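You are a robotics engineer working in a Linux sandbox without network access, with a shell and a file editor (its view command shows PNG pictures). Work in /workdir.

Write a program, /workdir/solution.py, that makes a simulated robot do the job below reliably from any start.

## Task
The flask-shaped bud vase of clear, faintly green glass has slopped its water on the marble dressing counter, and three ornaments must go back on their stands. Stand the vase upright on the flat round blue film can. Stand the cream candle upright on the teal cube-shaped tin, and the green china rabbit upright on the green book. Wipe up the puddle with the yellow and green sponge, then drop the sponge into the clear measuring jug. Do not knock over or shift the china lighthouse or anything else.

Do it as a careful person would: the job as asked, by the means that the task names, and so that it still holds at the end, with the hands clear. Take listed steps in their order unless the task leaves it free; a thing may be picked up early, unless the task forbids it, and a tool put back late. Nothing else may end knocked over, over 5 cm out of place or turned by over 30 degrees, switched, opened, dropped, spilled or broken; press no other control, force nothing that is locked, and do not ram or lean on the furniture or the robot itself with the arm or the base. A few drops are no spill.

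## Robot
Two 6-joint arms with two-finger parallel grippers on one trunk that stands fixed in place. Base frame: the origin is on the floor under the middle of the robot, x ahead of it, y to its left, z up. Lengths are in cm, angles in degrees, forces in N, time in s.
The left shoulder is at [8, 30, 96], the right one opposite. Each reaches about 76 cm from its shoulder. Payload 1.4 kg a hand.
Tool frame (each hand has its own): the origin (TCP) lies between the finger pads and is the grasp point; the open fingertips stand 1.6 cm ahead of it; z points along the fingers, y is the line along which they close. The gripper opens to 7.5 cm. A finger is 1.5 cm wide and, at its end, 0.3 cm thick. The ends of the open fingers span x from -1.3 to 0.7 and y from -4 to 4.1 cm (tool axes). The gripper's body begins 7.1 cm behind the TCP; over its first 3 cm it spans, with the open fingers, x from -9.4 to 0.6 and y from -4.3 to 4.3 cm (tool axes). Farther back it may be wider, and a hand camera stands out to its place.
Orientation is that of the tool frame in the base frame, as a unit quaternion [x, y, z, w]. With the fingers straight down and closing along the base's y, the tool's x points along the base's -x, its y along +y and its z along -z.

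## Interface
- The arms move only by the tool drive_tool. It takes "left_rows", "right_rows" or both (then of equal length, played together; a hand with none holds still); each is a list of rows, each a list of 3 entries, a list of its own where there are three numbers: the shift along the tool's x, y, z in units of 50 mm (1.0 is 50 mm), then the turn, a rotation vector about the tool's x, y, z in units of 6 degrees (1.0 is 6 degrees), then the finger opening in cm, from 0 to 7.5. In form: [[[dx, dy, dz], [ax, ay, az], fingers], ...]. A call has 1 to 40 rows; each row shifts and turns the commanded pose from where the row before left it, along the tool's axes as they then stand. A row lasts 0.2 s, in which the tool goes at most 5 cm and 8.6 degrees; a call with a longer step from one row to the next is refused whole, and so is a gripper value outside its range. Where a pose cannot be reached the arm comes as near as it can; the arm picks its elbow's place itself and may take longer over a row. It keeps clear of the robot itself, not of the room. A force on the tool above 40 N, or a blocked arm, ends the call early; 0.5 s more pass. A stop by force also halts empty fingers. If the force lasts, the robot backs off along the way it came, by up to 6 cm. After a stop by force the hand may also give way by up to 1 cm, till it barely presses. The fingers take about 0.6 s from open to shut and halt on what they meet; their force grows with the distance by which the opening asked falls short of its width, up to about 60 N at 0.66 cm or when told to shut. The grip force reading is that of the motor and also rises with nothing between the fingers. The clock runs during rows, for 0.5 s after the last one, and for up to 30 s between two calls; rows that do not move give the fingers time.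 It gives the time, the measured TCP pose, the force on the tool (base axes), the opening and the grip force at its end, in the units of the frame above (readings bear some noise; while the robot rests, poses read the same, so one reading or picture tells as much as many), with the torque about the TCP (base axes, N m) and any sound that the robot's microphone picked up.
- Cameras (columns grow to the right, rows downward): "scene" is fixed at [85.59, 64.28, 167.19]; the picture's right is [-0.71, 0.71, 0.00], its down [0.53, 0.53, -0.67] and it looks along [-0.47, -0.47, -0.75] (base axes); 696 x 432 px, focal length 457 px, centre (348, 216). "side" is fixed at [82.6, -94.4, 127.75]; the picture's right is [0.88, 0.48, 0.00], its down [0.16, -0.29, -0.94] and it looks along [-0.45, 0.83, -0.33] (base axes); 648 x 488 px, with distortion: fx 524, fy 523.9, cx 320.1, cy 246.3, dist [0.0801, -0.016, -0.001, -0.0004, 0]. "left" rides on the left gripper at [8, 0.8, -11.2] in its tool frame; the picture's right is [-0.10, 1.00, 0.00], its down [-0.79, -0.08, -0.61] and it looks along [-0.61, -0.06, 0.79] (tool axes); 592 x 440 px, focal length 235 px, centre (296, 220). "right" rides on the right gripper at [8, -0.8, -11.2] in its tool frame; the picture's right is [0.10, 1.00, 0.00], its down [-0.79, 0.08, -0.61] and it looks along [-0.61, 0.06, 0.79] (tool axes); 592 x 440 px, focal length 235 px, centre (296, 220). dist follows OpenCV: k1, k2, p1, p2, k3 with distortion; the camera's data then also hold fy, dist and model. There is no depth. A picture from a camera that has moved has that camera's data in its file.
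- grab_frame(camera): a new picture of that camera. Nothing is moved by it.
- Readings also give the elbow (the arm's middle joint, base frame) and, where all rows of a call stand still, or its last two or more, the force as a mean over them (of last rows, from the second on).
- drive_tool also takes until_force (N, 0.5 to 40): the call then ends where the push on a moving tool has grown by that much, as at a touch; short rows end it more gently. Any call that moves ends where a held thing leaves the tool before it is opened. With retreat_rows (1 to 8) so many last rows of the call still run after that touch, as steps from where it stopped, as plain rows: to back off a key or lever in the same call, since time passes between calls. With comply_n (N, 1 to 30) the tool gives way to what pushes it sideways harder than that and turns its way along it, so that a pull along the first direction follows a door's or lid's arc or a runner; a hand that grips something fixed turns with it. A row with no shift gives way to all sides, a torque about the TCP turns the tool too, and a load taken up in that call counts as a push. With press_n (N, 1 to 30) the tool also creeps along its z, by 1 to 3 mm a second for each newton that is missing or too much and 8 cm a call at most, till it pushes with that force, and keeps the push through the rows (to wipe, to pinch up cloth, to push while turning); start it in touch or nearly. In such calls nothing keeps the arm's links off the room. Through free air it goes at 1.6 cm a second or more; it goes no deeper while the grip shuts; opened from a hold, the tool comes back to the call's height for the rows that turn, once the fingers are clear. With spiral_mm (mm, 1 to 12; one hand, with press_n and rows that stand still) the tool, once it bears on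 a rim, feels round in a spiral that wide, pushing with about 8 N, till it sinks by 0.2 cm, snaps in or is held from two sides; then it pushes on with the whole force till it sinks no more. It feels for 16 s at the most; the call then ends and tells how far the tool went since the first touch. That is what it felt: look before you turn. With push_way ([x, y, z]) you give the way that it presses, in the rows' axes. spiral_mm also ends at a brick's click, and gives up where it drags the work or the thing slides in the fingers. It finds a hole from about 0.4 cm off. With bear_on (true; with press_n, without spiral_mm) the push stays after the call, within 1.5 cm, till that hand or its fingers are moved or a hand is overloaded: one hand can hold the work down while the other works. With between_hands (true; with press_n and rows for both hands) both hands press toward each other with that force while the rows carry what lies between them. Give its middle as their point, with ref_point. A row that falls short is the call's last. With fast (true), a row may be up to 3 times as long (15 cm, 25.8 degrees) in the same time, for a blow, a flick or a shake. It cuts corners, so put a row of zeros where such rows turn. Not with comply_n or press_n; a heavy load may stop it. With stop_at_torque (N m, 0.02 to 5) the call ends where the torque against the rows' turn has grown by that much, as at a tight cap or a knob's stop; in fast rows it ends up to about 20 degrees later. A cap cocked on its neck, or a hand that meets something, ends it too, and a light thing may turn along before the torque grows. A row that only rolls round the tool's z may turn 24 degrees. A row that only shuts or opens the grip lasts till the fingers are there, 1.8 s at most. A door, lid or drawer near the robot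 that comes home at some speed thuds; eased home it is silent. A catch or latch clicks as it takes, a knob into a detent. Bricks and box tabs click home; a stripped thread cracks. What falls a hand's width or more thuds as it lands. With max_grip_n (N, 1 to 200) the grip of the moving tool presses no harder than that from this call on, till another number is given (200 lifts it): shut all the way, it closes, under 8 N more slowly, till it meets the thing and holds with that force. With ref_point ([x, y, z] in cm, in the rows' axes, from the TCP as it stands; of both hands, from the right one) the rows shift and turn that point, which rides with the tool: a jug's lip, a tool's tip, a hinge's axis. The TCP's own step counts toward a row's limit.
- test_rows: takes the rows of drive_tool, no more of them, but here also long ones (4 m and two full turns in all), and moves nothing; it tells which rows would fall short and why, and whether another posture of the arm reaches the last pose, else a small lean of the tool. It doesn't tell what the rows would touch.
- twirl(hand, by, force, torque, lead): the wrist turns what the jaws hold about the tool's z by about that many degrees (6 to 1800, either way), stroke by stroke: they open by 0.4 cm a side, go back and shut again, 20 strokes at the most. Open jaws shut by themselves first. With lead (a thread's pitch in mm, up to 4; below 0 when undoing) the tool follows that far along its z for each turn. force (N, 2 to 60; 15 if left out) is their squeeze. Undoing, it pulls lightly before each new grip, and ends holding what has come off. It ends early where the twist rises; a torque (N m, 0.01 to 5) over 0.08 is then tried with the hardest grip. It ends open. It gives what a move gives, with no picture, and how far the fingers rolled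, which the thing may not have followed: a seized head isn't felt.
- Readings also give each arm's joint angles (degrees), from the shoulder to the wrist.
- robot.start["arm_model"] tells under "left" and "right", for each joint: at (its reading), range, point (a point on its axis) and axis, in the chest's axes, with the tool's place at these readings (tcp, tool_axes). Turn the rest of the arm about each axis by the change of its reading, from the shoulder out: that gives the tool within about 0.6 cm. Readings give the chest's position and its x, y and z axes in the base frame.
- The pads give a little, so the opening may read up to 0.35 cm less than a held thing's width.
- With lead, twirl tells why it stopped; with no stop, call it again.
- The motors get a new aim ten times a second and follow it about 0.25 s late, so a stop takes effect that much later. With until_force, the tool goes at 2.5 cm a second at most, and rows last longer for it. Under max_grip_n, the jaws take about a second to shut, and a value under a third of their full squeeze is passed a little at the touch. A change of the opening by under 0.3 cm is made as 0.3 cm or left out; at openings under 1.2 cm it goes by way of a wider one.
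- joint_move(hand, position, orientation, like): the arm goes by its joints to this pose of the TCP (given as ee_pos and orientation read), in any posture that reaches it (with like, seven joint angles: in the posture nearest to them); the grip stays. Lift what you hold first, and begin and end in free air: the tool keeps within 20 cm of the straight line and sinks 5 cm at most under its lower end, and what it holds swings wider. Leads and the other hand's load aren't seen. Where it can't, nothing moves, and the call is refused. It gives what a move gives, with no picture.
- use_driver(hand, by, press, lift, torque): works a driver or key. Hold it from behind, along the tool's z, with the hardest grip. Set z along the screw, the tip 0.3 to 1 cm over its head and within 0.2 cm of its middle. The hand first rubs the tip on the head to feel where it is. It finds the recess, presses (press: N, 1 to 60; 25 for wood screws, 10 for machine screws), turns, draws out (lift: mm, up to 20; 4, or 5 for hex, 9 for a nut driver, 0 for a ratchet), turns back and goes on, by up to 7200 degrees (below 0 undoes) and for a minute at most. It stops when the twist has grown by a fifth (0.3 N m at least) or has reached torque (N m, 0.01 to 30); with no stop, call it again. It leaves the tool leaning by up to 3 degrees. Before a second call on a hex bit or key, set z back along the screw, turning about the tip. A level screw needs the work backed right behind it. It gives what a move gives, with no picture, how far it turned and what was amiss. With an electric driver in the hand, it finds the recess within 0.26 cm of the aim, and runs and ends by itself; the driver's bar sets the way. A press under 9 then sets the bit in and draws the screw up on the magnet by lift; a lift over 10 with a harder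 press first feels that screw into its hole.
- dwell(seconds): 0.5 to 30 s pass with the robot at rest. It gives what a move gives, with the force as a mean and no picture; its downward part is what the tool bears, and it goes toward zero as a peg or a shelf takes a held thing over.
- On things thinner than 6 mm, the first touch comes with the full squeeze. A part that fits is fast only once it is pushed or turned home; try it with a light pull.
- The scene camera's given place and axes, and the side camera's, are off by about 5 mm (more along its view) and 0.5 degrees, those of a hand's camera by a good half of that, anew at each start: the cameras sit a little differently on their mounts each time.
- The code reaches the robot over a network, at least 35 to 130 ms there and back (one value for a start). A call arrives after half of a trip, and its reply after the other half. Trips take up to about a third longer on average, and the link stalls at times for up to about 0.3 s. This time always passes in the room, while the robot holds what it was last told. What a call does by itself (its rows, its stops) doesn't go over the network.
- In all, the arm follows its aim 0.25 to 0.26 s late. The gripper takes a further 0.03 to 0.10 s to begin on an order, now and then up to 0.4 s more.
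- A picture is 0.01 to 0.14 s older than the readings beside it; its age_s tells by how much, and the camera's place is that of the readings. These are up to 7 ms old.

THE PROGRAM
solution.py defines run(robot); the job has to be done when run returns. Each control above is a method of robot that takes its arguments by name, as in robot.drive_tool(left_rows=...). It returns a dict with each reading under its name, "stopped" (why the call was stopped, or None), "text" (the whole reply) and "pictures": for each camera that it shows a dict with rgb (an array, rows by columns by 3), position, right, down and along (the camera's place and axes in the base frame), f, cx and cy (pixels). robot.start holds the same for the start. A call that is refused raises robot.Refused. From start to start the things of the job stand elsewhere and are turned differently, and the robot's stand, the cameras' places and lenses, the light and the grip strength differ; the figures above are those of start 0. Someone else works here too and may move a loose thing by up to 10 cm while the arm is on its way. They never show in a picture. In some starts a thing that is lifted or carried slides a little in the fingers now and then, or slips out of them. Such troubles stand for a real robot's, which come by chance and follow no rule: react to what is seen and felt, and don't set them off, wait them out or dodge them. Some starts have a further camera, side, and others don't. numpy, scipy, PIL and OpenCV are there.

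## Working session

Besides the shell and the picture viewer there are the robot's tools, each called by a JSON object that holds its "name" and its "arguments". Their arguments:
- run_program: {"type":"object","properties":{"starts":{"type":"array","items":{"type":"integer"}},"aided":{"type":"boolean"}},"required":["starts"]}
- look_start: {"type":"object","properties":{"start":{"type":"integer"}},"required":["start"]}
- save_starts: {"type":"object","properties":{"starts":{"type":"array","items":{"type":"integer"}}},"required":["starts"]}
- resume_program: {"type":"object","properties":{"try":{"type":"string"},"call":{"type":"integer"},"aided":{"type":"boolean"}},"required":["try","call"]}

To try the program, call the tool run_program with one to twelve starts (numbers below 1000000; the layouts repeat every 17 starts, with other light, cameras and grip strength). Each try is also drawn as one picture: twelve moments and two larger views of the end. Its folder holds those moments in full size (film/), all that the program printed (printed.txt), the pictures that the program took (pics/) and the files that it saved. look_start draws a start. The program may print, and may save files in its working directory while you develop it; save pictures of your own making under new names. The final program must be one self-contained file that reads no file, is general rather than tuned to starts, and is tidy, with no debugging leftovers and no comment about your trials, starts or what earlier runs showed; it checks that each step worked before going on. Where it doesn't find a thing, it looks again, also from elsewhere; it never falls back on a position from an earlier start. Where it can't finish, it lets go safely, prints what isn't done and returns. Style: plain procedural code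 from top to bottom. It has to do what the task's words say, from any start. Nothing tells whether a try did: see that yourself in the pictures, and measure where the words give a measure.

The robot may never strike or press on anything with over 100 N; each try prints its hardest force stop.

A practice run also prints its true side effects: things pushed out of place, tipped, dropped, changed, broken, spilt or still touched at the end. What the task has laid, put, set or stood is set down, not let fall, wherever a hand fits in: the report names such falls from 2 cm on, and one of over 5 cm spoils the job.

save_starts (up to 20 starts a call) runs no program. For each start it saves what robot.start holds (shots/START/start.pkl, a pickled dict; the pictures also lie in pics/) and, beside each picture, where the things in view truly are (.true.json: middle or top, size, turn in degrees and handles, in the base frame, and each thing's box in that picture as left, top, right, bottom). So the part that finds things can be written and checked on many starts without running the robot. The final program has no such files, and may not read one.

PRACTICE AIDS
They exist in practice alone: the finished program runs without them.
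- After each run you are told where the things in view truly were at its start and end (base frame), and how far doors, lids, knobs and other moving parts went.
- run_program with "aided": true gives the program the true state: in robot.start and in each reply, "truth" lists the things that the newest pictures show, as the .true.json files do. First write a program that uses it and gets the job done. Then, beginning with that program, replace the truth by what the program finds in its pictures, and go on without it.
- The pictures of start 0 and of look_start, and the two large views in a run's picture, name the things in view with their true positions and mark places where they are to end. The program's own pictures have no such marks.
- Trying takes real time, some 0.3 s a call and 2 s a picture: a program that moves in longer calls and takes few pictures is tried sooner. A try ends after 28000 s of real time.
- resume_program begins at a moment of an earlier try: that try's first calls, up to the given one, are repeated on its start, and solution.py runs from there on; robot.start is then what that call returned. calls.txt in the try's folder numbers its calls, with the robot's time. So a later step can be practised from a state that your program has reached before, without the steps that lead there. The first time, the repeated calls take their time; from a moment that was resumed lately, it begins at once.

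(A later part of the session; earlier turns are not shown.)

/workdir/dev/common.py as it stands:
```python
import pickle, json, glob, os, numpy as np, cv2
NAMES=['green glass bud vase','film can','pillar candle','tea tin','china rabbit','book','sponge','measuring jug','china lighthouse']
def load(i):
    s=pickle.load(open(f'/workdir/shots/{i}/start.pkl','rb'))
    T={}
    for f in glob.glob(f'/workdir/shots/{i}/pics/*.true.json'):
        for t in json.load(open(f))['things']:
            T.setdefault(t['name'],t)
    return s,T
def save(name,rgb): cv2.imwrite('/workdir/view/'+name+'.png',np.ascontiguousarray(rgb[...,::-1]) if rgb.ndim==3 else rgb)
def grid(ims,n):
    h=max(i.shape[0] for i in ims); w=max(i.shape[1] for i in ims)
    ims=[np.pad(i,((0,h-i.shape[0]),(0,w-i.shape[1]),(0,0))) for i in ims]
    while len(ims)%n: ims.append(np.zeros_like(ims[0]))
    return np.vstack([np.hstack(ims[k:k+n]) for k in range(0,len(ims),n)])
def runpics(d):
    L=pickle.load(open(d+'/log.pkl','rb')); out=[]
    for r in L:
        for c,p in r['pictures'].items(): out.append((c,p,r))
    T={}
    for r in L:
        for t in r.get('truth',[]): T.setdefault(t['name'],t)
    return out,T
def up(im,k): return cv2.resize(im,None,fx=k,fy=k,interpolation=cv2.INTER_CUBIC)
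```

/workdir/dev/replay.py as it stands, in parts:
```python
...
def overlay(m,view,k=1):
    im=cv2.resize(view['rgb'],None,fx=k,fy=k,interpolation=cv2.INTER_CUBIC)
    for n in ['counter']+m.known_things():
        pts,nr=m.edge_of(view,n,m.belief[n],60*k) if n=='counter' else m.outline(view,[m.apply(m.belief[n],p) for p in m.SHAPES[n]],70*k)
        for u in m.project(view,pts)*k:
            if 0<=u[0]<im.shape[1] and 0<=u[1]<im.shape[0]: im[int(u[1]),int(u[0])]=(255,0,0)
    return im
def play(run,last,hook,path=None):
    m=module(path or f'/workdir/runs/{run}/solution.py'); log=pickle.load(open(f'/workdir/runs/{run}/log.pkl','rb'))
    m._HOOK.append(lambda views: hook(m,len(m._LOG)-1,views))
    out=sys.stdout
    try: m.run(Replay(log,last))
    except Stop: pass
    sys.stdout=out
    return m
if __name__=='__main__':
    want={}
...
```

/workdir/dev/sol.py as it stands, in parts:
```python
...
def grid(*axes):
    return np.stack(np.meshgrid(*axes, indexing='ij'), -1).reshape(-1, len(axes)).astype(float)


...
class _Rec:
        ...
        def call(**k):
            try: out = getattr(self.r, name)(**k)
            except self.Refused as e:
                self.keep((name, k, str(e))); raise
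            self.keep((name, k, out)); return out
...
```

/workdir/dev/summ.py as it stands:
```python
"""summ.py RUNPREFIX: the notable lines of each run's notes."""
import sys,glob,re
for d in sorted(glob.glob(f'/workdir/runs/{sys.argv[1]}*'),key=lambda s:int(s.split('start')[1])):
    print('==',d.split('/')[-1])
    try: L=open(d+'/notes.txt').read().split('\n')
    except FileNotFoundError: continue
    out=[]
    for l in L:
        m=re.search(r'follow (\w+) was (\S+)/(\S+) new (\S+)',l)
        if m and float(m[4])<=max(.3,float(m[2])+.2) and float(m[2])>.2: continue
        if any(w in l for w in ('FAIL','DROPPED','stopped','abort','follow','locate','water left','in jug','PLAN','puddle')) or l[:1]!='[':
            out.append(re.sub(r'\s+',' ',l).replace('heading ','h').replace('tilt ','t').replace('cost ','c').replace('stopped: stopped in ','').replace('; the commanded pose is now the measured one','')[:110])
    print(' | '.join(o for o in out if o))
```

{"name": "run_program", "arguments": {"starts": [50,51,52,53,54,55,56,57,58,59,61,62], "aided": true}}

```text
start 50: the program ran to its end; ended at 233 s after 174 calls; force stops 0; side effects: none; picture: runs/011_start50/film.png
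truly, at the start (base frame, cm): green glass bud vase middle [45.7, -3.0, 87.5], turned -149.0 degrees; film can middle [58.8, 17.6, 82.0], turned -87.0 degrees; pillar candle middle [44.5, -24.4, 86.0], turned -78.0 degrees; tea tin middle [61.8, -20.3, 85.0], turned -5.0 degrees; china rabbit middle [51.6, -13.1, 86.0], turned -15.0 degrees; book middle [53.9, -48.9, 82.3], turned -150.0 degrees; sponge middle [45.2, 29.1, 82.7]; measuring jug middle [47.4, 45.7, 88.3], turned 141.0 degrees; china lighthouse middle [59.4, -6.6, 87.3], turned 1.0 degrees; penlight battery middle [72.0, 29.8, 82.1], turned 0.0 degrees; penlight battery middle [72.0, 33.8, 82.1], turned 0.0 degrees; battery tray middle [72.0, 36.0, 81.6], turned -90.0 degrees; penlight battery middle [72.0, 37.8, 82.1], turned 0.0 degrees; penlight battery middle [72.0, 41.8, 82.1], turned 0.0 degrees; certificate card middle [71.0, 15.0, 81.2], turned -86.0 degrees; certificate card middle [71.0, 15.0, 81.1], turned -90.0 degrees
truly, at the end (base frame, cm): green glass bud vase middle [59.6, 17.7, 89.4], turned -149.0 degrees; film can middle [58.8, 17.6, 82.0], turned -87.0 degrees; pillar candle middle [62.4, -20.2, 94.0], turned -78.0 degrees; tea tin middle [61.8, -20.3, 85.0], turned -4.0 degrees; china rabbit middle [53.9, -49.6, 88.5], turned -10.0 degrees; book middle [53.9, -48.9, 82.3], turned -150.0 degrees; sponge middle [48.9, 44.6, 85.8]; measuring jug middle [47.4, 45.7, 88.3], turned 141.0 degrees; china lighthouse middle [59.4, -6.6, 87.3], turned 1.0 degrees
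truly, parts that move: photo scanner scan key slides from 0 (shut) to 4 (open) mm: -0 at the start, -0 to -0 on the way, -0 at the end; keepsakes top drawer slides from 0 (shut) to 360 (open) mm: 0 at the start, 0 to 0 on the way, 0 at the end; photo scanner lamp carriage slides from 0 (shut) to 230 (open) mm: 0 at the start, 0 to 0 on the way, 0 at the end; photo scanner lid turns from 0 (shut) to 100 (open) degrees: -0 at the start, -0 to -0 on the way, -0 at the end; hair dryer switch turns from 0 (shut) to 100 (open) degrees: 0 at the start, 0 to 0 on the way, 0 at the end; moisture meter power key slides from 0 (shut) to 4 (open) mm: -0 at the start, -0 to -0 on the way, -0 at the end; packing top drawer slides from 0 (shut) to 360 (open) mm: 0 at the start, 0 to 0 on the way, 0 at the end
All done.
calls 175 cpu 51 sim 231.7

start 51: the program ran to its end; ended at 216 s after 170 calls; force stops 0; side effects: none; picture: runs/011_start51/film.png
truly, at the start (base frame, cm): green glass bud vase middle [55.5, -2.7, 87.5], turned 150.0 degrees; film can middle [55.0, 12.0, 82.0], turned 0.0 degrees; pillar candle middle [44.4, -14.3, 86.0], turned -180.0 degrees; tea tin middle [53.9, -28.8, 85.0], turned -175.0 degrees; china rabbit middle [38.6, -26.2, 86.0], turned -32.0 degrees; book middle [46.7, -47.0, 82.3], turned 122.0 degrees; sponge middle [40.9, 20.4, 82.7]; measuring jug middle [50.8, 41.3, 88.3], turned 162.0 degrees; china lighthouse middle [53.1, -18.7, 87.3], turned 111.0 degrees; photo scanner scan key middle [65.0, -26.0, 86.4], slid to -0.0 (shut 0.0, open 0.4); penny coin middle [48.0, 59.0, 81.5], turned -78.0 degrees; penlight battery middle [67.0, 28.8, 82.1], turned 0.0 degrees; penlight battery middle [67.0, 32.8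, 82.1], turned 0.0 degrees; mounted photo middle [65.5, -41.0, 81.1], turned -93.0 degrees; battery tray middle [67.0, 31.0, 81.6], turned -90.0 degrees; penlight battery middle [67.0, 24.8, 82.1], turned 0.0 degrees
truly, at the end (base frame, cm): green glass bud vase middle [55.3, 12.0, 89.4], turned 150.0 degrees; film can middle [55.0, 12.0, 82.0], turned 0.0 degrees; pillar candle middle [54.9, -28.7, 94.0], turned -172.0 degrees; tea tin middle [53.9, -28.8, 85.0], turned -175.0 degrees; china rabbit middle [46.2, -47.9, 88.5], turned -72.0 degrees; book middle [46.7, -47.0, 82.3], turned 122.0 degrees; sponge middle [51.9, 40.6, 86.2]; measuring jug middle [50.8, 41.3, 88.3], turned 162.0 degrees; china lighthouse middle [53.1, -18.7, 87.3], turned 111.0 degrees; penny coin middle [48.0, 59.0, 81.5], turned -78.0 degrees; photo scanner scan key middle [65.0, -26.0, 86.4], slid to -0.0 (shut 0.0, open 0.4)
truly, parts that move: photo scanner scan key slides from 0 (shut) to 4 (open) mm: -0 at the start, -0 to -0 on the way, -0 at the end; photo scanner lamp carriage slides from 0 (shut) to 230 (open) mm: 0 at the start, 0 to 0 on the way, 0 at the end; keepsakes top drawer slides from 0 (shut) to 360 (open) mm: 0 at the start, 0 to 0 on the way, 0 at the end; photo scanner lid turns from 0 (shut) to 100 (open) degrees: -0 at the start, -0 to -0 on the way, -0 at the end; hair dryer switch turns from 0 (shut) to 100 (open) degrees: 0 at the start, 0 to 0 on the way, 0 at the end; moisture meter power key slides from 0 (shut) to 4 (open) mm: -0 at the start, -0 to -0 on the way, -0 at the end; packing top drawer slides from 0 (shut) to 360 (open) mm: 0 at the start, 0 to 0 on the way, 0 at the end
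All done.
calls 171 cpu 49 sim 215.1

start 52: the program ran to its end; ended at 225 s after 173 calls; force stops 0; side effects: none; picture: runs/011_start52/film.png
truly, at the start (base frame, cm): green glass bud vase middle [62.8, 2.9, 87.5], turned 178.0 degrees; film can middle [64.0, 22.4, 82.0], turned -86.0 degrees; pillar candle middle [47.4, -9.1, 86.0], turned -34.0 degrees; tea tin middle [62.4, -24.4, 85.0], turned -19.0 degrees; china rabbit middle [50.5, -22.8, 86.0], turned 142.0 degrees; book middle [52.7, -42.3, 82.3], turned 152.0 degrees; sponge middle [49.0, 28.6, 82.7]; measuring jug middle [56.4, 49.3, 88.3], turned 32.0 degrees; china lighthouse middle [59.3, -11.1, 87.3], turned 136.0 degrees; photo scanner scan key middle [75.0, -21.0, 86.4], slid to -0.0 (shut 0.0, open 0.4); mounted photo middle [75.5, -36.0, 81.1], turned -93.0 degrees; penlight battery middle [77.0, 29.8, 82.1], turned 0.0 degrees; penlight battery middle [77.0, 33.8, 82.1], turned 0.0 degrees; battery tray middle [77.0, 36.0, 81.6], turned -90.0 degrees; penlight battery middle [77.0, 37.8, 82.1], turned 0.0 degrees; penny coin middle [58.0, 64.0, 81.5], turned -78.0 degrees
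truly, at the end (base frame, cm): green glass bud vase middle [64.1, 22.6, 89.4], turned 178.0 degrees; film can middle [64.0, 22.4, 82.0], turned -86.0 degrees; pillar candle middle [62.8, -24.7, 94.0], turned -33.0 degrees; tea tin middle [62.4, -24.4, 85.0], turned -19.0 degrees; china rabbit middle [53.1, -42.7, 88.5], turned 122.0 degrees; book middle [52.7, -42.3, 82.3], turned 152.0 degrees; sponge middle [53.7, 47.5, 86.2]; measuring jug middle [56.4, 49.3, 88.3], turned 32.0 degrees; china lighthouse middle [59.3, -11.1, 87.3], turned 136.0 degrees
truly, parts that move: photo scanner scan key slides from 0 (shut) to 4 (open) mm: -0 at the start, -0 to -0 on the way, -0 at the end; keepsakes top drawer slides from 0 (shut) to 360 (open) mm: 0 at the start, 0 to 0 on the way, 0 at the end; photo scanner lamp carriage slides from 0 (shut) to 230 (open) mm: 0 at the start, 0 to 0 on the way, 0 at the end; photo scanner lid turns from 0 (shut) to 100 (open) degrees: -0 at the start, -0 to -0 on the way, -0 at the end; hair dryer switch turns from 0 (shut) to 100 (open) degrees: 0 at the start, 0 to 0 on the way, 0 at the end; moisture meter power key slides from 0 (shut) to 4 (open) mm: -0 at the start, -0 to -0 on the way, -0 at the end; packing top drawer slides from 0 (shut) to 360 (open) mm: 0 at the start, 0 to 0 on the way, 0 at the end
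All done.
calls 174 cpu 49 sim 222.9

start 53: the program ran to its end; ended at 261 s after 186 calls; force stops 0; side effects: none; picture: runs/011_start53/film.png
truly, at the start (base frame, cm): green glass bud vase middle [50.5, -9.3, 87.5], turned 105.0 degrees; film can middle [65.0, 12.0, 82.0], turned 0.0 degrees; pillar candle middle [48.7, -21.7, 86.0], turned -167.0 degrees; tea tin middle [60.6, -28.0, 85.0], turned 149.0 degrees; china rabbit middle [46.6, -30.7, 86.0], turned -160.0 degrees; book middle [52.6, -55.3, 82.3], turned 151.0 degrees; sponge middle [53.3, 25.1, 82.7]; measuring jug middle [55.3, 44.1, 88.3], turned -9.0 degrees; china lighthouse middle [60.5, -6.2, 87.3], turned -174.0 degrees; penny coin middle [58.0, 59.0, 81.5], turned -78.0 degrees; photo scanner scan key middle [75.0, -26.0, 86.4], slid to -0.0 (shut 0.0, open 0.4); penlight battery middle [77.0, 28.8, 82.1], turned 0.0 degrees; penlight battery middle [77.0, 32.8, 82.1], turned 0.0 degrees; battery tray middle [77.0, 31.0, 81.6], turned -90.0 degrees; nickel coin middle [62.6, 59.2, 81.5], turned 8.0 degrees; penlight battery middle [77.0, 24.8, 82.1], turned 0.0 degrees
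truly, at the end (base frame, cm): green glass bud vase middle [65.1, 12.3, 89.4], turned 101.0 degrees; film can middle [65.0, 12.0, 82.0], turned 0.0 degrees; pillar candle middle [60.8, -28.2, 94.0], turned -115.0 degrees; tea tin middle [60.6, -28.0, 85.0], turned 149.0 degrees; china rabbit middle [52.4, -54.9, 88.5], turned -160.0 degrees; book middle [52.6, -55.3, 82.3], turned 151.0 degrees; sponge middle [54.2, 44.2, 86.0]; measuring jug middle [55.3, 44.1, 88.3], turned -9.0 degrees; china lighthouse middle [60.5, -6.2, 87.3], turned -174.0 degrees
truly, parts that move: photo scanner scan key slides from 0 (shut) to 4 (open) mm: -0 at the start, -0 to -0 on the way, -0 at the end; keepsakes top drawer slides from 0 (shut) to 360 (open) mm: 0 at the start, 0 to 0 on the way, 0 at the end; photo scanner lamp carriage slides from 0 (shut) to 230 (open) mm: 0 at the start, 0 to 0 on the way, 0 at the end; photo scanner lid turns from 0 (shut) to 100 (open) degrees: -0 at the start, -0 to -0 on the way, -0 at the end; packing top drawer slides from 0 (shut) to 360 (open) mm: 0 at the start, 0 to 0 on the way, 0 at the end; moisture meter power key slides from 0 (shut) to 4 (open) mm: -0 at the start, -0 to -0 on the way, -0 at the end
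[9]    FAIL close_in vase
All done.
calls 187 cpu 54 sim 259.1

start 54: the program ran to its end; ended at 228 s after 179 calls; force stops 0; side effects: none; picture: runs/011_start54/film.png
truly, at the start (base frame, cm): green glass bud vase middle [48.6, -2.3, 87.5], turned -137.0 degrees; film can middle [60.0, 17.0, 82.0], turned 0.0 degrees; pillar candle middle [46.8, -14.8, 86.0], turned -149.0 degrees; tea tin middle [56.6, -25.5, 85.0], turned -112.0 degrees; china rabbit middle [44.1, -31.4, 86.0], turned 177.0 degrees; book middle [50.3, -52.8, 82.3], turned 118.0 degrees; sponge middle [41.9, 26.2, 82.7]; measuring jug middle [52.1, 41.3, 88.3], turned -7.0 degrees; china lighthouse middle [62.1, -3.7, 87.3], turned -39.0 degrees; photo scanner scan key middle [70.0, -21.0, 86.4], slid to -0.0 (shut 0.0, open 0.4); mounted photo middle [70.5, -36.0, 81.1], turned -93.0 degrees; mounted photo middle [70.0, -52.0, 81.1], turned -87.0 degrees; keepsakes top drawer middle [59.8, -2.5, 66.6], slid to 0.0 (shut 0.0, open 36.0); penny coin middle [53.0, 64.0, 81.5], turned -78.0 degrees; moisture meter power key middle [51.8, -70.2, 84.2], slid to -0.0 (shut 0.0, open 0.4); penlight battery middle [72.0, 29.8, 82.1], turned 0.0 degrees
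truly, at the end (base frame, cm): green glass bud vase middle [60.5, 16.7, 89.4], turned -136.0 degrees; film can middle [60.0, 17.0, 82.0], turned 0.0 degrees; pillar candle middle [56.9, -25.4, 94.0], turned -148.0 degrees; tea tin middle [56.6, -25.5, 85.0], turned -112.0 degrees; china rabbit middle [48.9, -51.7, 88.5], turned 176.0 degrees; book middle [50.3, -52.8, 82.3], turned 118.0 degrees; sponge middle [50.2, 42.0, 86.2]; measuring jug middle [52.0, 41.3, 88.3], turned -7.0 degrees; china lighthouse middle [62.1, -3.7, 87.3], turned -39.0 degrees
truly, parts that move: photo scanner scan key slides from 0 (shut) to 4 (open) mm: -0 at the start, -0 to -0 on the way, -0 at the end; keepsakes top drawer slides from 0 (shut) to 360 (open) mm: 0 at the start, 0 to 0 on the way, 0 at the end; moisture meter power key slides from 0 (shut) to 4 (open) mm: -0 at the start, -0 to -0 on the way, -0 at the end; photo scanner lamp carriage slides from 0 (shut) to 230 (open) mm: 0 at the start, 0 to 0 on the way, 0 at the end; photo scanner lid turns from 0 (shut) to 100 (open) degrees: -0 at the start, -0 to -0 on the way, -0 at the end; hair dryer switch turns from 0 (shut) to 100 (open) degrees: 0 at the start, 0 to 0 on the way, 0 at the end; packing top drawer slides from 0 (shut) to 360 (open) mm: 0 at the start, 0 to 0 on the way, 0 at the end
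All done.
calls 180 cpu 49 sim 226.2

start 55: the program ran to its end; ended at 166 s after 126 calls; force stops 0; side effects: figurine is still touched; sponge was laid on the spill, not wiped over it; picture: runs/011_start55/film.png
truly, at the start (base frame, cm): green glass bud vase middle [55.6, 0.4, 87.5], turned -51.0 degrees; film can middle [58.5, 21.2, 82.0], turned -175.0 degrees; pillar candle middle [43.1, -5.9, 86.0], turned -29.0 degrees; tea tin middle [61.0, -23.0, 85.0], turned 0.0 degrees; china rabbit middle [50.1, -23.1, 86.0], turned 81.0 degrees; book middle [51.0, -46.9, 82.3], turned -82.0 degrees; sponge middle [44.8, 30.5, 82.7]; measuring jug middle [53.9, 48.2, 88.3], turned -152.0 degrees; china lighthouse middle [54.2, -10.5, 87.3], turned -1.0 degrees; photo scanner scan key middle [70.0, -21.0, 86.4], slid to -0.0 (shut 0.0, open 0.4); mounted photo middle [70.5, -36.0, 81.1], turned -93.0 degrees; penlight battery middle [72.0, 29.8, 82.1], turned 0.0 degrees; penlight battery middle [72.0, 33.8, 82.1], turned 0.0 degrees; battery tray middle [72.0, 36.0, 81.6], turned -90.0 degrees; penlight battery middle [72.0, 37.8, 82.1], turned 0.0 degrees; penlight battery middle [72.0, 41.8, 82.1], turned 0.0 degrees
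truly, at the end (base frame, cm): green glass bud vase middle [59.1, 20.9, 89.4], turned -50.0 degrees; film can middle [58.5, 21.2, 82.0], turned -175.0 degrees; pillar candle middle [61.8, -23.1, 94.0], turned -29.0 degrees; tea tin middle [61.0, -23.0, 85.0], turned 0.0 degrees; china rabbit middle [50.7, -46.6, 93.1], turned 80.0 degrees; book middle [51.0, -46.9, 82.3], turned -82.0 degrees; sponge middle [44.8, 30.5, 82.7]; measuring jug middle [53.9, 48.2, 88.3], turned -152.0 degrees; china lighthouse middle [54.2, -10.5, 87.3], turned -1.0 degrees; mounted photo middle [70.0, -52.0, 81.1], turned -87.0 degrees; mounted photo middle [70.5, -36.0, 81.1], turned -93.0 degrees; moisture meter power key middle [51.8, -70.2, 84.2], slid to -0.0 (shut 0.0, open 0.4); moisture meter middle [53.0, -70.0, 82.4], turned -82.0 degrees; packing top drawer middle [59.3, -62.5, 66.4], slid to 0.0 (shut 0.0, open 36.0); photo scanner scan key middle [70.0, -21.0, 86.4], slid to -0.0 (shut 0.0, open 0.4); hair dryer middle [88.9, -43.5, 85.2], turned -90.0 degrees
truly, parts that move: photo scanner scan key slides from 0 (shut) to 4 (open) mm: -0 at the start, -0 to -0 on the way, -0 at the end; photo scanner lamp carriage slides from 0 (shut) to 230 (open) mm: 0 at the start, 0 to 0 on the way, 0 at the end; keepsakes top drawer slides from 0 (shut) to 360 (open) mm: 0 at the start, 0 to 0 on the way, 0 at the end; photo scanner lid turns from 0 (shut) to 100 (open) degrees: -0 at the start, -0 to -0 on the way, -0 at the end; keepsakes second drawer slides from 0 (shut) to 360 (open) mm: 0 at the start, 0 to 0 on the way, 0 at the end; hair dryer switch turns from 0 (shut) to 100 (open) degrees: 0 at the start, 0 to 0 on the way, 0 at the end; moisture meter power key slides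 from 0 (shut) to 4 (open) mm: -0 at the start, -0 to -0 on the way, -0 at the end; packing top drawer slides from 0 (shut) to 360 (open) mm: 0 at the start, 0 to 0 on the way, 0 at the end
[101]    FAIL close_in rabbit
Traceback (most recent call last):
  File "solution.py", line 1507, in run
    try: _run(_Rec(r))
         ~~~~^^^^^^^^^
  File "solution.py", line 1437, in run
    stand_up(name)
    ~~~~~~~~^^^^^^
  File "solution.py", line 1261, in stand_up
    if take(hand, name, grasp) and bring_over(hand, lambda: spot if relay else top_of(stand)):
                                   ~~~~~~~~~~^^^^^^^^^^^^^^^^^^^^^^^^^^^^^^^^^^^^^^^^^^^^^^^^
  File "solution.py", line 1161, in bring_over
    look_round(hand)
    ~~~~~~~~~~^^^^^^
  File "solution.py", line 662, in look_round
    return look(*hands, 'scene', 'side')
  File "solution.py", line 656, in look
    track_held(hand, views)
    ~~~~~~~~~~^^^^^^^^^^^^^
  File "solution.py", line 643, in track_held
    refine(views, [[name]] * len(views), np.zeros(len(memory['cover'])))
    ~~~~~~^^^^^^^^^^^^^^^^^^^^^^^^^^^^^^^^^^^^^^^^^^^^^^^^^^^^^^^^^^^^^^
  File "solution.py", line 505, in refine
    points, normals, offsets, scale = edge_offsets(view, name, reach)
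                                      ~~~~~~~~~~~~^^^^^^^^^^^^^^^^^^^
  File "solution.py", line 461, in edge_offsets
    points, normals = edge_of(view, name, belief[name], 70)
                      ~~~~~~~^^^^^^^^^^^^^^^^^^^^^^^^^^^^^^
  File "solution.py", line 349, in edge_of
    points, normals = outline(view, [apply(pose, part) for part in PAINTED[name]], count)
                      ~~~~~~~^^^^^^^^^^^^^^^^^^^^^^^^^^^^^^^^^^^^^^^^^^^^^^^^^^^^^^^^^^^^
  File "solution.py", line 250, in outline
    share = ((at - run[k]) / lengths[k])[:, None]
                             ~~~~~~~^^^
IndexError: index 34 is out of bounds for axis 0 with size 34
calls 127 cpu 43 sim 165.8

start 56: the program ran to its end; ended at 317 s after 223 calls; force stops 0; side effects: none; picture: runs/011_start56/film.png
truly, at the start (base frame, cm): green glass bud vase middle [54.3, -1.0, 87.5], turned 16.0 degrees; film can middle [59.3, 19.7, 82.0], turned 95.0 degrees; pillar candle middle [43.6, -2.5, 86.0], turned 167.0 degrees; tea tin middle [59.5, -23.2, 85.0], turned 95.0 degrees; china rabbit middle [43.7, -16.6, 86.0], turned 126.0 degrees; book middle [52.7, -40.0, 82.3], turned -51.0 degrees; sponge middle [42.6, 21.3, 82.7]; measuring jug middle [57.2, 50.2, 88.3], turned 3.0 degrees; china lighthouse middle [57.7, -11.3, 87.3], turned -173.0 degrees; photo scanner scan key middle [70.0, -21.0, 86.4], slid to -0.0 (shut 0.0, open 0.4); mounted photo middle [70.5, -36.0, 81.1], turned -93.0 degrees; penlight battery middle [72.0, 29.8, 82.1], turned 0.0 degrees; penlight battery middle [72.0, 33.8, 82.1], turned 0.0 degrees; battery tray middle [72.0, 36.0, 81.6], turned -90.0 degrees; penlight battery middle [72.0, 37.8, 82.1], turned 0.0 degrees; penlight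 battery middle [72.0, 41.8, 82.1], turned 0.0 degrees
truly, at the end (base frame, cm): green glass bud vase middle [59.9, 20.0, 89.4], turned 36.0 degrees; film can middle [59.3, 19.7, 82.0], turned 95.0 degrees; pillar candle middle [60.2, -23.0, 94.0], turned 165.0 degrees; tea tin middle [59.5, -23.2, 85.0], turned 95.0 degrees; china rabbit middle [52.5, -40.9, 88.5], turned 116.0 degrees; book middle [52.7, -40.0, 82.3], turned -51.0 degrees; sponge middle [54.2, 49.7, 86.2]; measuring jug middle [57.2, 50.2, 88.3], turned 3.0 degrees; china lighthouse middle [57.7, -11.3, 87.3], turned -173.0 degrees
truly, parts that move: photo scanner scan key slides from 0 (shut) to 4 (open) mm: -0 at the start, -0 to -0 on the way, -0 at the end; photo scanner lamp carriage slides from 0 (shut) to 230 (open) mm: 0 at the start, 0 to 0 on the way, 0 at the end; keepsakes top drawer slides from 0 (shut) to 360 (open) mm: 0 at the start, 0 to 0 on the way, 0 at the end; photo scanner lid turns from 0 (shut) to 100 (open) degrees: -0 at the start, -0 to -0 on the way, -0 at the end; hair dryer switch turns from 0 (shut) to 100 (open) degrees: 0 at the start, 0 to 0 on the way, 0 at the end; moisture meter power key slides from 0 (shut) to 4 (open) mm: -0 at the start, -0 to -0 on the way, -0 at the end; packing top drawer slides from 0 (shut) to 360 (open) mm: 0 at the start, 0 to 0 on the way, 0 at the end
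Not done: the counter is not seen dry
calls 224 cpu 64 sim 315.9

start 57: the program ran to its end; ended at 220 s after 161 calls; force stops 0; side effects: none; picture: runs/011_start57/film.png
truly, at the start (base frame, cm): green glass bud vase middle [46.8, -3.2, 87.5], turned 150.0 degrees; film can middle [60.0, 17.0, 82.0], turned 0.0 degrees; pillar candle middle [41.6, -14.2, 86.0], turned 8.0 degrees; tea tin middle [60.8, -20.3, 85.0], turned 82.0 degrees; china rabbit middle [49.9, -21.6, 86.0], turned -101.0 degrees; book middle [51.0, -50.7, 82.3], turned -73.0 degrees; sponge middle [46.2, 31.1, 82.7]; measuring jug middle [48.4, 48.5, 88.3], turned 75.0 degrees; china lighthouse middle [57.7, -7.2, 87.3], turned -90.0 degrees; photo scanner scan key middle [70.0, -21.0, 86.4], slid to -0.0 (shut 0.0, open 0.4); mounted photo middle [70.5, -36.0, 81.1], turned -93.0 degrees; penlight battery middle [72.0, 29.8, 82.1], turned 0.0 degrees; penlight battery middle [72.0, 33.8, 82.1], turned 0.0 degrees; battery tray middle [72.0, 36.0, 81.6], turned -90.0 degrees; penlight battery middle [72.0, 37.8, 82.1], turned 0.0 degrees; penlight battery middle [72.0, 41.8, 82.1], turned 0.0 degrees
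truly, at the end (base frame, cm): green glass bud vase middle [58.4, 17.4, 89.4], turned 148.0 degrees; film can middle [60.0, 17.0, 82.0], turned 0.0 degrees; pillar candle middle [61.6, -20.1, 94.0], turned 8.0 degrees; tea tin middle [60.8, -20.3, 85.0], turned 82.0 degrees; china rabbit middle [50.5, -51.2, 88.5], turned -102.0 degrees; book middle [51.0, -50.7, 82.3], turned -73.0 degrees; sponge middle [48.6, 47.4, 86.2]; measuring jug middle [48.4, 48.5, 88.3], turned 75.0 degrees; china lighthouse middle [57.7, -7.2, 87.3], turned -90.0 degrees
truly, parts that move: photo scanner scan key slides from 0 (shut) to 4 (open) mm: -0 at the start, -0 to -0 on the way, -0 at the end; keepsakes top drawer slides from 0 (shut) to 360 (open) mm: 0 at the start, 0 to 0 on the way, 0 at the end; photo scanner lamp carriage slides from 0 (shut) to 230 (open) mm: 0 at the start, 0 to 0 on the way, 0 at the end; photo scanner lid turns from 0 (shut) to 100 (open) degrees: -0 at the start, -0 to -0 on the way, -0 at the end; hair dryer switch turns from 0 (shut) to 100 (open) degrees: 0 at the start, 0 to 0 on the way, 0 at the end; moisture meter power key slides from 0 (shut) to 4 (open) mm: -0 at the start, -0 to -0 on the way, -0 at the end; packing top drawer slides from 0 (shut) to 360 (open) mm: 0 at the start, 0 to 0 on the way, 0 at the end
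All done.
calls 162 cpu 53 sim 219.1

start 58: the program ran to its end; ended at 223 s after 167 calls; force stops 0; side effects: none; picture: runs/011_start58/film.png
truly, at the start (base frame, cm): green glass bud vase middle [54.4, -12.8, 87.5], turned 109.0 degrees; film can middle [53.9, 9.9, 82.0], turned 178.0 degrees; pillar candle middle [40.9, -9.8, 86.0], turned -97.0 degrees; tea tin middle [52.9, -30.4, 85.0], turned 170.0 degrees; china rabbit middle [40.2, -26.8, 86.0], turned -159.0 degrees; book middle [48.4, -49.6, 82.3], turned 48.0 degrees; sponge middle [41.6, 24.3, 82.7]; measuring jug middle [42.2, 48.4, 88.3], turned 144.0 degrees; china lighthouse middle [56.2, -3.2, 87.3], turned 168.0 degrees; penlight battery middle [67.0, 29.8, 82.1], turned 0.0 degrees; penlight battery middle [67.0, 33.8, 82.1], turned 0.0 degrees; battery tray middle [67.0, 36.0, 81.6], turned -90.0 degrees; penlight battery middle [67.0, 37.8, 82.1], turned 0.0 degrees; penlight battery middle [67.0, 41.8, 82.1], turned 0.0 degrees; certificate card middle [66.0, 15.0, 81.2], turned -86.0 degrees; certificate card middle [66.0, 15.0, 81.1], turned -90.0 degrees
truly, at the end (base frame, cm): green glass bud vase middle [54.3, 10.6, 89.4], turned 119.0 degrees; film can middle [53.9, 9.9, 82.0], turned 177.0 degrees; pillar candle middle [53.7, -30.6, 94.0], turned -98.0 degrees; tea tin middle [52.9, -30.4, 85.0], turned 170.0 degrees; china rabbit middle [49.0, -49.9, 88.5], turned -160.0 degrees; book middle [48.4, -49.6, 82.3], turned 48.0 degrees; sponge middle [42.3, 48.2, 86.2]; measuring jug middle [42.2, 48.4, 88.3], turned 144.0 degrees; china lighthouse middle [56.2, -3.2, 87.3], turned 168.0 degrees
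truly, parts that move: photo scanner scan key slides from 0 (shut) to 4 (open) mm: -0 at the start, -0 to -0 on the way, -0 at the end; photo scanner lamp carriage slides from 0 (shut) to 230 (open) mm: 0 at the start, 0 to 0 on the way, 0 at the end; keepsakes top drawer slides from 0 (shut) to 360 (open) mm: 0 at the start, 0 to 0 on the way, 0 at the end; photo scanner lid turns from 0 (shut) to 100 (open) degrees: -0 at the start, -0 to -0 on the way, -0 at the end; hair dryer switch turns from 0 (shut) to 100 (open) degrees: 0 at the start, 0 to 0 on the way, 0 at the end; packing top drawer slides from 0 (shut) to 360 (open) mm: 0 at the start, 0 to 0 on the way, 0 at the end; moisture meter power key slides from 0 (shut) to 4 (open) mm: -0 at the start, -0 to -0 on the way, -0 at the end
All done.
calls 168 cpu 47 sim 221.0

start 59: the program ran to its end; ended at 291 s after 228 calls; force stops 0; side effects: none; picture: runs/011_start59/film.png
truly, at the start (base frame, cm): green glass bud vase middle [59.9, 0.8, 87.5], turned -5.0 degrees; film can middle [59.1, 15.4, 82.0], turned 86.0 degrees; pillar candle middle [44.1, -5.6, 86.0], turned 166.0 degrees; tea tin middle [59.1, -20.5, 85.0], turned -2.0 degrees; china rabbit middle [47.4, -22.4, 86.0], turned -25.0 degrees; book middle [46.7, -50.8, 82.3], turned -52.0 degrees; sponge middle [45.1, 31.9, 82.7]; measuring jug middle [52.1, 46.5, 88.3], turned 174.0 degrees; china lighthouse middle [53.4, -11.3, 87.3], turned 87.0 degrees; photo scanner scan key middle [70.0, -21.0, 86.4], slid to -0.0 (shut 0.0, open 0.4); mounted photo middle [70.5, -36.0, 81.1], turned -93.0 degrees; penlight battery middle [72.0, 29.8, 82.1], turned 0.0 degrees; penlight battery middle [72.0, 33.8, 82.1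], turned 0.0 degrees; battery tray middle [72.0, 36.0, 81.6], turned -90.0 degrees; penlight battery middle [72.0, 37.8, 82.1], turned 0.0 degrees; penlight battery middle [72.0, 41.8, 82.1], turned 0.0 degrees
truly, at the end (base frame, cm): green glass bud vase middle [59.8, 15.3, 89.4], turned -4.0 degrees; film can middle [59.1, 15.4, 82.0], turned 86.0 degrees; pillar candle middle [59.5, -20.5, 94.0], turned 167.0 degrees; tea tin middle [59.1, -20.5, 85.0], turned -2.0 degrees; china rabbit middle [46.3, -50.8, 88.5], turned 13.0 degrees; book middle [46.7, -50.8, 82.3], turned -52.0 degrees; sponge middle [53.3, 46.4, 86.2]; measuring jug middle [52.1, 46.5, 88.3], turned 174.0 degrees; china lighthouse middle [53.4, -11.3, 87.3], turned 87.0 degrees
truly, parts that move: photo scanner scan key slides from 0 (shut) to 4 (open) mm: -0 at the start, -0 to -0 on the way, -0 at the end; photo scanner lamp carriage slides from 0 (shut) to 230 (open) mm: 0 at the start, 0 to 0 on the way, 0 at the end; keepsakes top drawer slides from 0 (shut) to 360 (open) mm: 0 at the start, 0 to 0 on the way, 0 at the end; photo scanner lid turns from 0 (shut) to 100 (open) degrees: -0 at the start, -0 to -0 on the way, -0 at the end; hair dryer switch turns from 0 (shut) to 100 (open) degrees: 0 at the start, 0 to 0 on the way, 0 at the end; packing top drawer slides from 0 (shut) to 360 (open) mm: 0 at the start, 0 to 0 on the way, 0 at the end; moisture meter power key slides from 0 (shut) to 4 (open) mm: -0 at the start, -0 to -0 on the way, -0 at the end
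All done.
calls 229 cpu 63 sim 289.5

start 61: the program ran to its end; ended at 298 s after 232 calls; force stops 0; side effects: none; picture: runs/011_start61/film.png
truly, at the start (base frame, cm): green glass bud vase middle [65.2, -11.5, 87.5], turned 173.0 degrees; film can middle [65.0, 17.0, 82.0], turned 0.0 degrees; pillar candle middle [52.5, -4.1, 86.0], turned -54.0 degrees; tea tin middle [66.0, -23.0, 85.0], turned 0.0 degrees; china rabbit middle [56.0, -19.9, 86.0], turned 175.0 degrees; book middle [57.6, -42.4, 82.3], turned 23.0 degrees; sponge middle [50.0, 21.0, 82.7]; measuring jug middle [53.3, 38.5, 88.3], turned -110.0 degrees; china lighthouse middle [67.5, -0.2, 87.3], turned 92.0 degrees; photo scanner scan key middle [75.0, -21.0, 86.4], slid to -0.0 (shut 0.0, open 0.4); mounted photo middle [75.5, -36.0, 81.1], turned -93.0 degrees; mounted photo middle [75.0, -52.0, 81.1], turned -87.0 degrees; keepsakes top drawer middle [64.8, -2.5, 66.6], slid to 0.0 (shut 0.0, open 36.0); penny coin middle [58.0, 64.0, 81.5], turned -78.0 degrees; moisture meter middle [58.0, -70.0, 82.4], turned -82.0 degrees
truly, at the end (base frame, cm): green glass bud vase middle [65.3, 17.2, 89.4], turned -173.0 degrees; film can middle [65.0, 17.0, 82.0], turned 0.0 degrees; pillar candle middle [66.2, -23.2, 94.0], turned -54.0 degrees; tea tin middle [66.0, -23.0, 85.0], turned 0.0 degrees; china rabbit middle [57.4, -42.2, 88.5], turned 180.0 degrees; book middle [57.6, -42.4, 82.3], turned 23.0 degrees; sponge middle [54.0, 39.7, 85.9]; measuring jug middle [53.3, 38.5, 88.3], turned -110.0 degrees; china lighthouse middle [68.1, 0.0, 87.3], turned 85.0 degrees
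truly, parts that move: photo scanner scan key slides from 0 (shut) to 4 (open) mm: -0 at the start, -0 to -0 on the way, -0 at the end; keepsakes top drawer slides from 0 (shut) to 360 (open) mm: 0 at the start, 0 to 0 on the way, 0 at the end; photo scanner lid turns from 0 (shut) to 100 (open) degrees: -0 at the start, -0 to -0 on the way, -0 at the end; hair dryer switch turns from 0 (shut) to 100 (open) degrees: 0 at the start, 0 to 0 on the way, 0 at the end; photo scanner lamp carriage slides from 0 (shut) to 230 (open) mm: 0 at the start, 0 to 0 on the way, 0 at the end; moisture meter power key slides from 0 (shut) to 4 (open) mm: -0 at the start, -0 to -0 on the way, -0 at the end; packing top drawer slides from 0 (shut) to 360 (open) mm: 0 at the start, 0 to 0 on the way, 0 at the end
[127]    DROPPED rabbit [ 55.7 -20.5  82.8]
All done.
calls 233 cpu 63 sim 296.8

start 62: the program ran to its end; ended at 244 s after 179 calls; force stops 0; side effects: none; picture: runs/011_start62/film.png
truly, at the start (base frame, cm): green glass bud vase middle [62.0, 5.4, 87.5], turned 93.0 degrees; film can middle [65.0, 17.0, 82.0], turned 0.0 degrees; pillar candle middle [54.6, -2.9, 86.0], turned 168.0 degrees; tea tin middle [63.0, -23.3, 85.0], turned 158.0 degrees; china rabbit middle [48.7, -21.5, 86.0], turned 84.0 degrees; book middle [57.8, -50.1, 82.3], turned -24.0 degrees; sponge middle [50.4, 25.2, 82.7]; measuring jug middle [54.5, 50.9, 88.3], turned 90.0 degrees; china lighthouse middle [63.4, -10.6, 87.3], turned 81.0 degrees; photo scanner scan key middle [75.0, -21.0, 86.4], slid to -0.0 (shut 0.0, open 0.4); mounted photo middle [75.5, -36.0, 81.1], turned -93.0 degrees; penlight battery middle [77.0, 29.8, 82.1], turned 0.0 degrees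; penlight battery middle [77.0, 33.8, 82.1], turned 0.0 degrees; battery tray middle [77.0, 36.0, 81.6], turned -90.0 degrees; penlight battery middle [77.0, 37.8, 82.1], turned 0.0 degrees; penny coin middle [58.0, 64.0, 81.5], turned -78.0 degrees
truly, at the end (base frame, cm): green glass bud vase middle [65.8, 16.9, 89.4], turned 91.0 degrees; film can middle [65.0, 17.0, 82.0], turned 0.0 degrees; pillar candle middle [63.5, -23.5, 94.0], turned 169.0 degrees; tea tin middle [63.0, -23.3, 85.0], turned 157.0 degrees; china rabbit middle [57.4, -50.8, 88.5], turned 75.0 degrees; book middle [57.8, -50.1, 82.3], turned -24.0 degrees; sponge middle [54.6, 49.6, 85.9]; measuring jug middle [54.5, 50.9, 88.3], turned 90.0 degrees; china lighthouse middle [63.4, -10.6, 87.3], turned 81.0 degrees
truly, parts that move: photo scanner scan key slides from 0 (shut) to 4 (open) mm: -0 at the start, -0 to -0 on the way, -0 at the end; keepsakes top drawer slides from 0 (shut) to 360 (open) mm: 0 at the start, 0 to 0 on the way, 0 at the end; photo scanner lamp carriage slides from 0 (shut) to 230 (open) mm: 0 at the start, 0 to 0 on the way, 0 at the end; photo scanner lid turns from 0 (shut) to 100 (open) degrees: -0 at the start, -0 to -0 on the way, -0 at the end; hair dryer switch turns from 0 (shut) to 100 (open) degrees: 0 at the start, 0 to 0 on the way, 0 at the end; moisture meter power key slides from 0 (shut) to 4 (open) mm: -0 at the start, -0 to -0 on the way, -0 at the end; packing top drawer slides from 0 (shut) to 360 (open) mm: 0 at the start, 0 to 0 on the way, 0 at the end
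[10]    FAIL close_in vase
All done.
calls 180 cpu 58 sim 241.2
```

```bash
cd /workdir; python dev/summ.py 011 | sed -E 's/\[[0-9]+\] (PLAN|puddle|in jug)[^|]*\| ?//g' | cut -c1-900; python dev/events.py $(cd runs; ls -d 011*) | grep -v 'sponge was held' | cut -c1-170
```

```text
== 011_start50
[25] follow candle was 0.35/0.91 new 0.61 [2.3 3.6 0.1] | [37] follow candle was 0.39/0.90 new 0.60 [1.1 1.8 0.1] | [157] water left 0.0 seen 1.00 | All done.
== 011_start51
[153] water left 0.0 seen 1.00 | All done.
== 011_start52
[72] follow book was -0.07/0.83 new 0.67 [-2. -9.3 0. ] | [75] follow book was 0.37/1.99 new 0.90 [4. 8. 0.] | [154] water left 0.0 seen 1.00 | All done.
== 011_start53
[9] follow vase was -0.22/1.78 new 0.57 [ 3.4 5.3 -0. ] | [9] abort: moved [ 3.2 5.1 -0. ] swung 0 | [9] FAIL close_in vase | [168] water left 0.0 seen 1.00 | All done.
== 011_start54
[161] water left 0.0 seen 1.00 | All done.
== 011_start55
[11] locate rabbit 0.40 [ 49.7 -23. 81. ] | [50] follow rabbit was 0.20/1.60 new 0.15 [-0.3 0.3 -0. ] | [101] abort: moved [ 0.2 0.2 -0. ] swung 24 | [101] FAIL close_in rabbit | Traceback (most recent call last): |  File "solution.py", line 1507, in run |  try: _run(_Rec(r)) |  ~~~~^^^^^^^^^ |  File "solution.py", line 1437, in run |  stand_up(name) |  ~~~~~~~~^^^^^^ |  File "solution.py", line 1261, in stand_up |  if take(hand, name, grasp) and bring_over(hand, lambda: spot if relay else top_of(stand)): |  ~~~~~~~~~~^^^^^^^^^^^^^^^^^^^^^^^^^^^^^^^^^^^^^^^^^^^^^^^^ |  File "solution.py", line 1161, in bring_over |  look_round(hand) |  ~~~~~~~~~~^^^^^^ |  File "solution.py", line 662, in look_round |  return look(*hands, 'scene', 'side') |  File "solution.py", line 656, in look |  track_held(hand, views) |  ~~~~~~~~~~^^^^^^^^^^^^^ |  File "solution.py",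 line 643, in track_held |  refine(
== 011_start56
[152] water left 1.5625 seen 1.00 | [170] water left 1.8125 seen 1.00 | [188] water left 1.625 seen 1.00 | [205] water left 1.0 seen 1.00 | Not done: the counter is not seen dry
== 011_start57
[144] water left 0.0 seen 1.00 | All done.
== 011_start58
[28] follow candle was 0.20/1.00 new 0.33 [ 1.4 -1.7 0. ] | [39] follow candle was 0.12/1.00 new 0.28 [ 1.4 -1.7 0. ] | [150] water left 0.0 seen 1.00 | All done.
== 011_start59
[97] follow book was 0.09/1.55 new 0.41 [-4.6 4. 0. ] | [107] follow book was 0.11/1.57 new 0.47 [-4. 4.7 -0. ] | [116] follow book was 0.11/1.55 new 0.50 [-3.4 4.7 -0. ] | [135] follow book was 0.36/1.84 new 0.82 [ 3.7 -5.3 0. ] | [211] water left 0.0 seen 1.00 | All done.
== 011_start61
[26] follow candle was 0.18/1.00 new 0.13 [ 1. 0.3 -0. ] | [29] follow candle was 0.13/1.00 new 0.14 [ 1.7 2. -0. ] | [41] follow lighthouse was 0.19/1.29 new 0.50 [ 9.9 -64.3 0. ] | [127] row 4 (right hand): the held thing left the tool | [127] DROPPED rabbit [ 55.7 -20.5 82.8] | [150] follow candle was 0.08/1.00 new 0.29 [ 12. -11. -8.1] | [214] water left 0.0 seen 1.00 | [221] follow candle was 0.20/1.00 new 0.33 [ 12. -11. -8.1] | All done.
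== 011_start62
[10] follow vase was -0.18/1.93 new 0.89 [-6.3 5. 0. ] | [10] abort: moved [-6.5 4.9 0. ] swung 0 | [10] FAIL close_in vase | [69] follow tin was 0.09/0.96 new 0.38 [ 2. 1. -0.] | [81] follow book was 0.62/0.87 new 0.83 [-3.6 -1.2 -0. ] | [81] follow tin was 0.12/1.20 new 0.26 [2.7 1.4 0. ] | [130] follow tin was 0.25/1.11 new 0.60 [ 0. -1.7 0. ] | [162] water left 0.0 seen 1.00 | All done.
011_start50
   109 rabbit was held [ 53.5 -48.9  88.8] (call 108) -> [ 53.9 -49.6  88.5] tilt 0 yaw -15.0 -10.0 hand at 3
011_start51
   74 candle was held [ 53.5 -28.9  94.3] (call 73) -> [ 54.9 -28.7  94. ] tilt 0 yaw -179.0 -172.0 hand at 3
011_start52
011_start53
   7 vase MOVED [50.5 -9.3 87.5] (call 6) -> [53.4 -4.4 87.5] tilt 0 yaw 105.0 104.0 hand at 15
   8 vase MOVED [53.4 -4.4 87.5] (call 7) -> [54.1 -3.4 87.6] tilt 1 yaw 104.0 104.0 hand at 16
   9 vase MOVED [54.1 -3.4 87.6] (call 8) -> [54.7 -2.4 87.6] tilt 0 yaw 104.0 103.0 hand at 16
011_start54
011_start55
011_start56
011_start57
   30 vase was held [59.1 17.3 89.6] (call 29) -> [58.4 17.4 89.4] tilt 0 yaw 146.0 148.0 hand at 3
011_start58
   70 candle was held [ 52.8 -30.8  94.3] (call 69) -> [ 53.7 -30.6  94. ] tilt 0 yaw -97.0 -98.0 hand at 1
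011_start59
   128 rabbit was held [ 56.4 -34.8  86.3] (call 127) -> [ 56.8 -35.2  86. ] tilt 0 yaw 13.0 13.0 hand at 4
011_start61
   127 stopped in row 4 (right hand): the held thing left the tool; the comma
011_start62
   7 vase MOVED [62.   5.4 87.5] (call 6) -> [57.2  9.2 87.6] tilt 0 yaw 93.0 91.0 hand at 10
   8 vase MOVED [57.2  9.2 87.6] (call 7) -> [55.7 10.3 87.5] tilt 0 yaw 91.0 91.0 hand at 10
```

```bash
cd /workdir/dev; cat > rp2.py <<'EOF'
"""rp2.py OUT RUN:call[:cams] ..  overlays (with the robot mask in blue) for several runs"""
import sys
from replay import *
from multiprocessing import Pool
def one(a):
    run,k,*c=a.split(':'); k=int(k); ims=[]
    def hook(m,kk,views):
        if kk==k:
            for v in views:
                if c and v['camera'][:2] not in c[0]: continue
                im=overlay(m,v); e=cv2.Canny(v['robot']*255,50,100)>0; im[e]=(0,120,255)
                cv2.putText(im,a,(4,16),0,.5,(255,255,0)); ims.append(im[:432,:592])
    play(run,k,hook); return ims
if __name__=='__main__':
    with Pool(2) as p: ims=sum(p.map(one,sys.argv[2:],1),[])
    C.save(sys.argv[1],C.grid(ims,2))
EOF
time python rp2.py a 011_start52:72 011_start59:97 011_start61:41 >/dev/null; grep -h -A1 -B4 '^\[72\]    follow' ../runs/011_start52/notes.txt | cut -c1-220;  grep -h -A1 -B4 '^\[97\]    follow' ../runs/011_start59/notes.txt | cut -c1-220
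```

```text
[65]    lower 0.85 [ 61.95 -25.74  96.07] w 4.99 g 21.3 F [0.8, 0.2, -0.6] true [62.3, -24.7, 94.8] tilt 1 foot [89.8, 99.9]
[66]    lower 0.08 [ 62.02 -25.71  95.3 ] w 4.99 g 21.3 F [0.3, -0.4, 0.9] true [62.4, -24.7, 94.1] tilt 1 foot [89.0, 99.2]
[67]    lower -0.02 [ 62.3  -25.68  95.2 ] w 4.99 g 21.1 F [2.4, 0.4, 3.0] true [62.7, -24.7, 94.0] tilt 0 foot [89.0, 99.1]
[68]    eased [ 62.32 -25.72  95.21] w 4.99 g 20.6 F [-5.3, -1.1, -1.2] true [62.7, -24.7, 94.0] tilt 0 foot [89.0, 99.1]
[72]    follow book was -0.07/0.83 new 0.67 [-2.  -9.3  0. ]
[72]   look risc  book:0.7[,-2.6,-10.7,-0.,] can:0.8[-0.4,-0.9,-0.,] tin:0.9[-0.5,-1.2,0.,] spon:1.0 rabb:0.7[-0.7,-1.2,0.,] cand:0.7[-0.5,-1.3,0.,] ligh:0.6[-1.,-0.9,0.1] jug:0.8[-0.4,-0.8,-0.,] | [ 0.2 -1.3 -1.3] [-1.4
[91]    way right [ 45.8 -50.9  89.8] worst 0.6
[92]    over [ 45.63 -50.65  90.18] w 4.79 g 20.7 F [1.6, 0.4, -0.1] true [45.1, -51.0, 93.8] tilt 8 foot [88.2, 99.4]
[94]   look risc  book:1.0 can:0.7 tin:0.7 spon:1.0 rabb:0.4[,0.6,-2.4,-0.4] vase:0.8 cand:0.6 ligh:0.8 jug:0.7 | [-1.2 -1.2 -0.6] [-1.4 -4.6  4.9] lean 2
[95]    over [ 45.98 -50.94  88.23] w 4.79 g 20.7 F [0.5, -0.2, 1.2] true [46.1, -50.2, 90.9] tilt 7 foot [85.4, 96.4]
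[97]    follow book was 0.09/1.55 new 0.41 [-4.6  4.   0. ]
[97]   look risc  book:0.5[-4.7,3.1,-0.,] can:0.7 tin:0.7 spon:1.0 rabb:-0.0[,0.9,-2.3,-0.6] vase:0.8 cand:0.6 ligh:0.8 jug:0.7 | [-1.2 -1.3 -0.6] [-1.3 -4.7  4.9] lean 1
real	0m41.077s
user	1m3.749s
sys	0m2.429s
```

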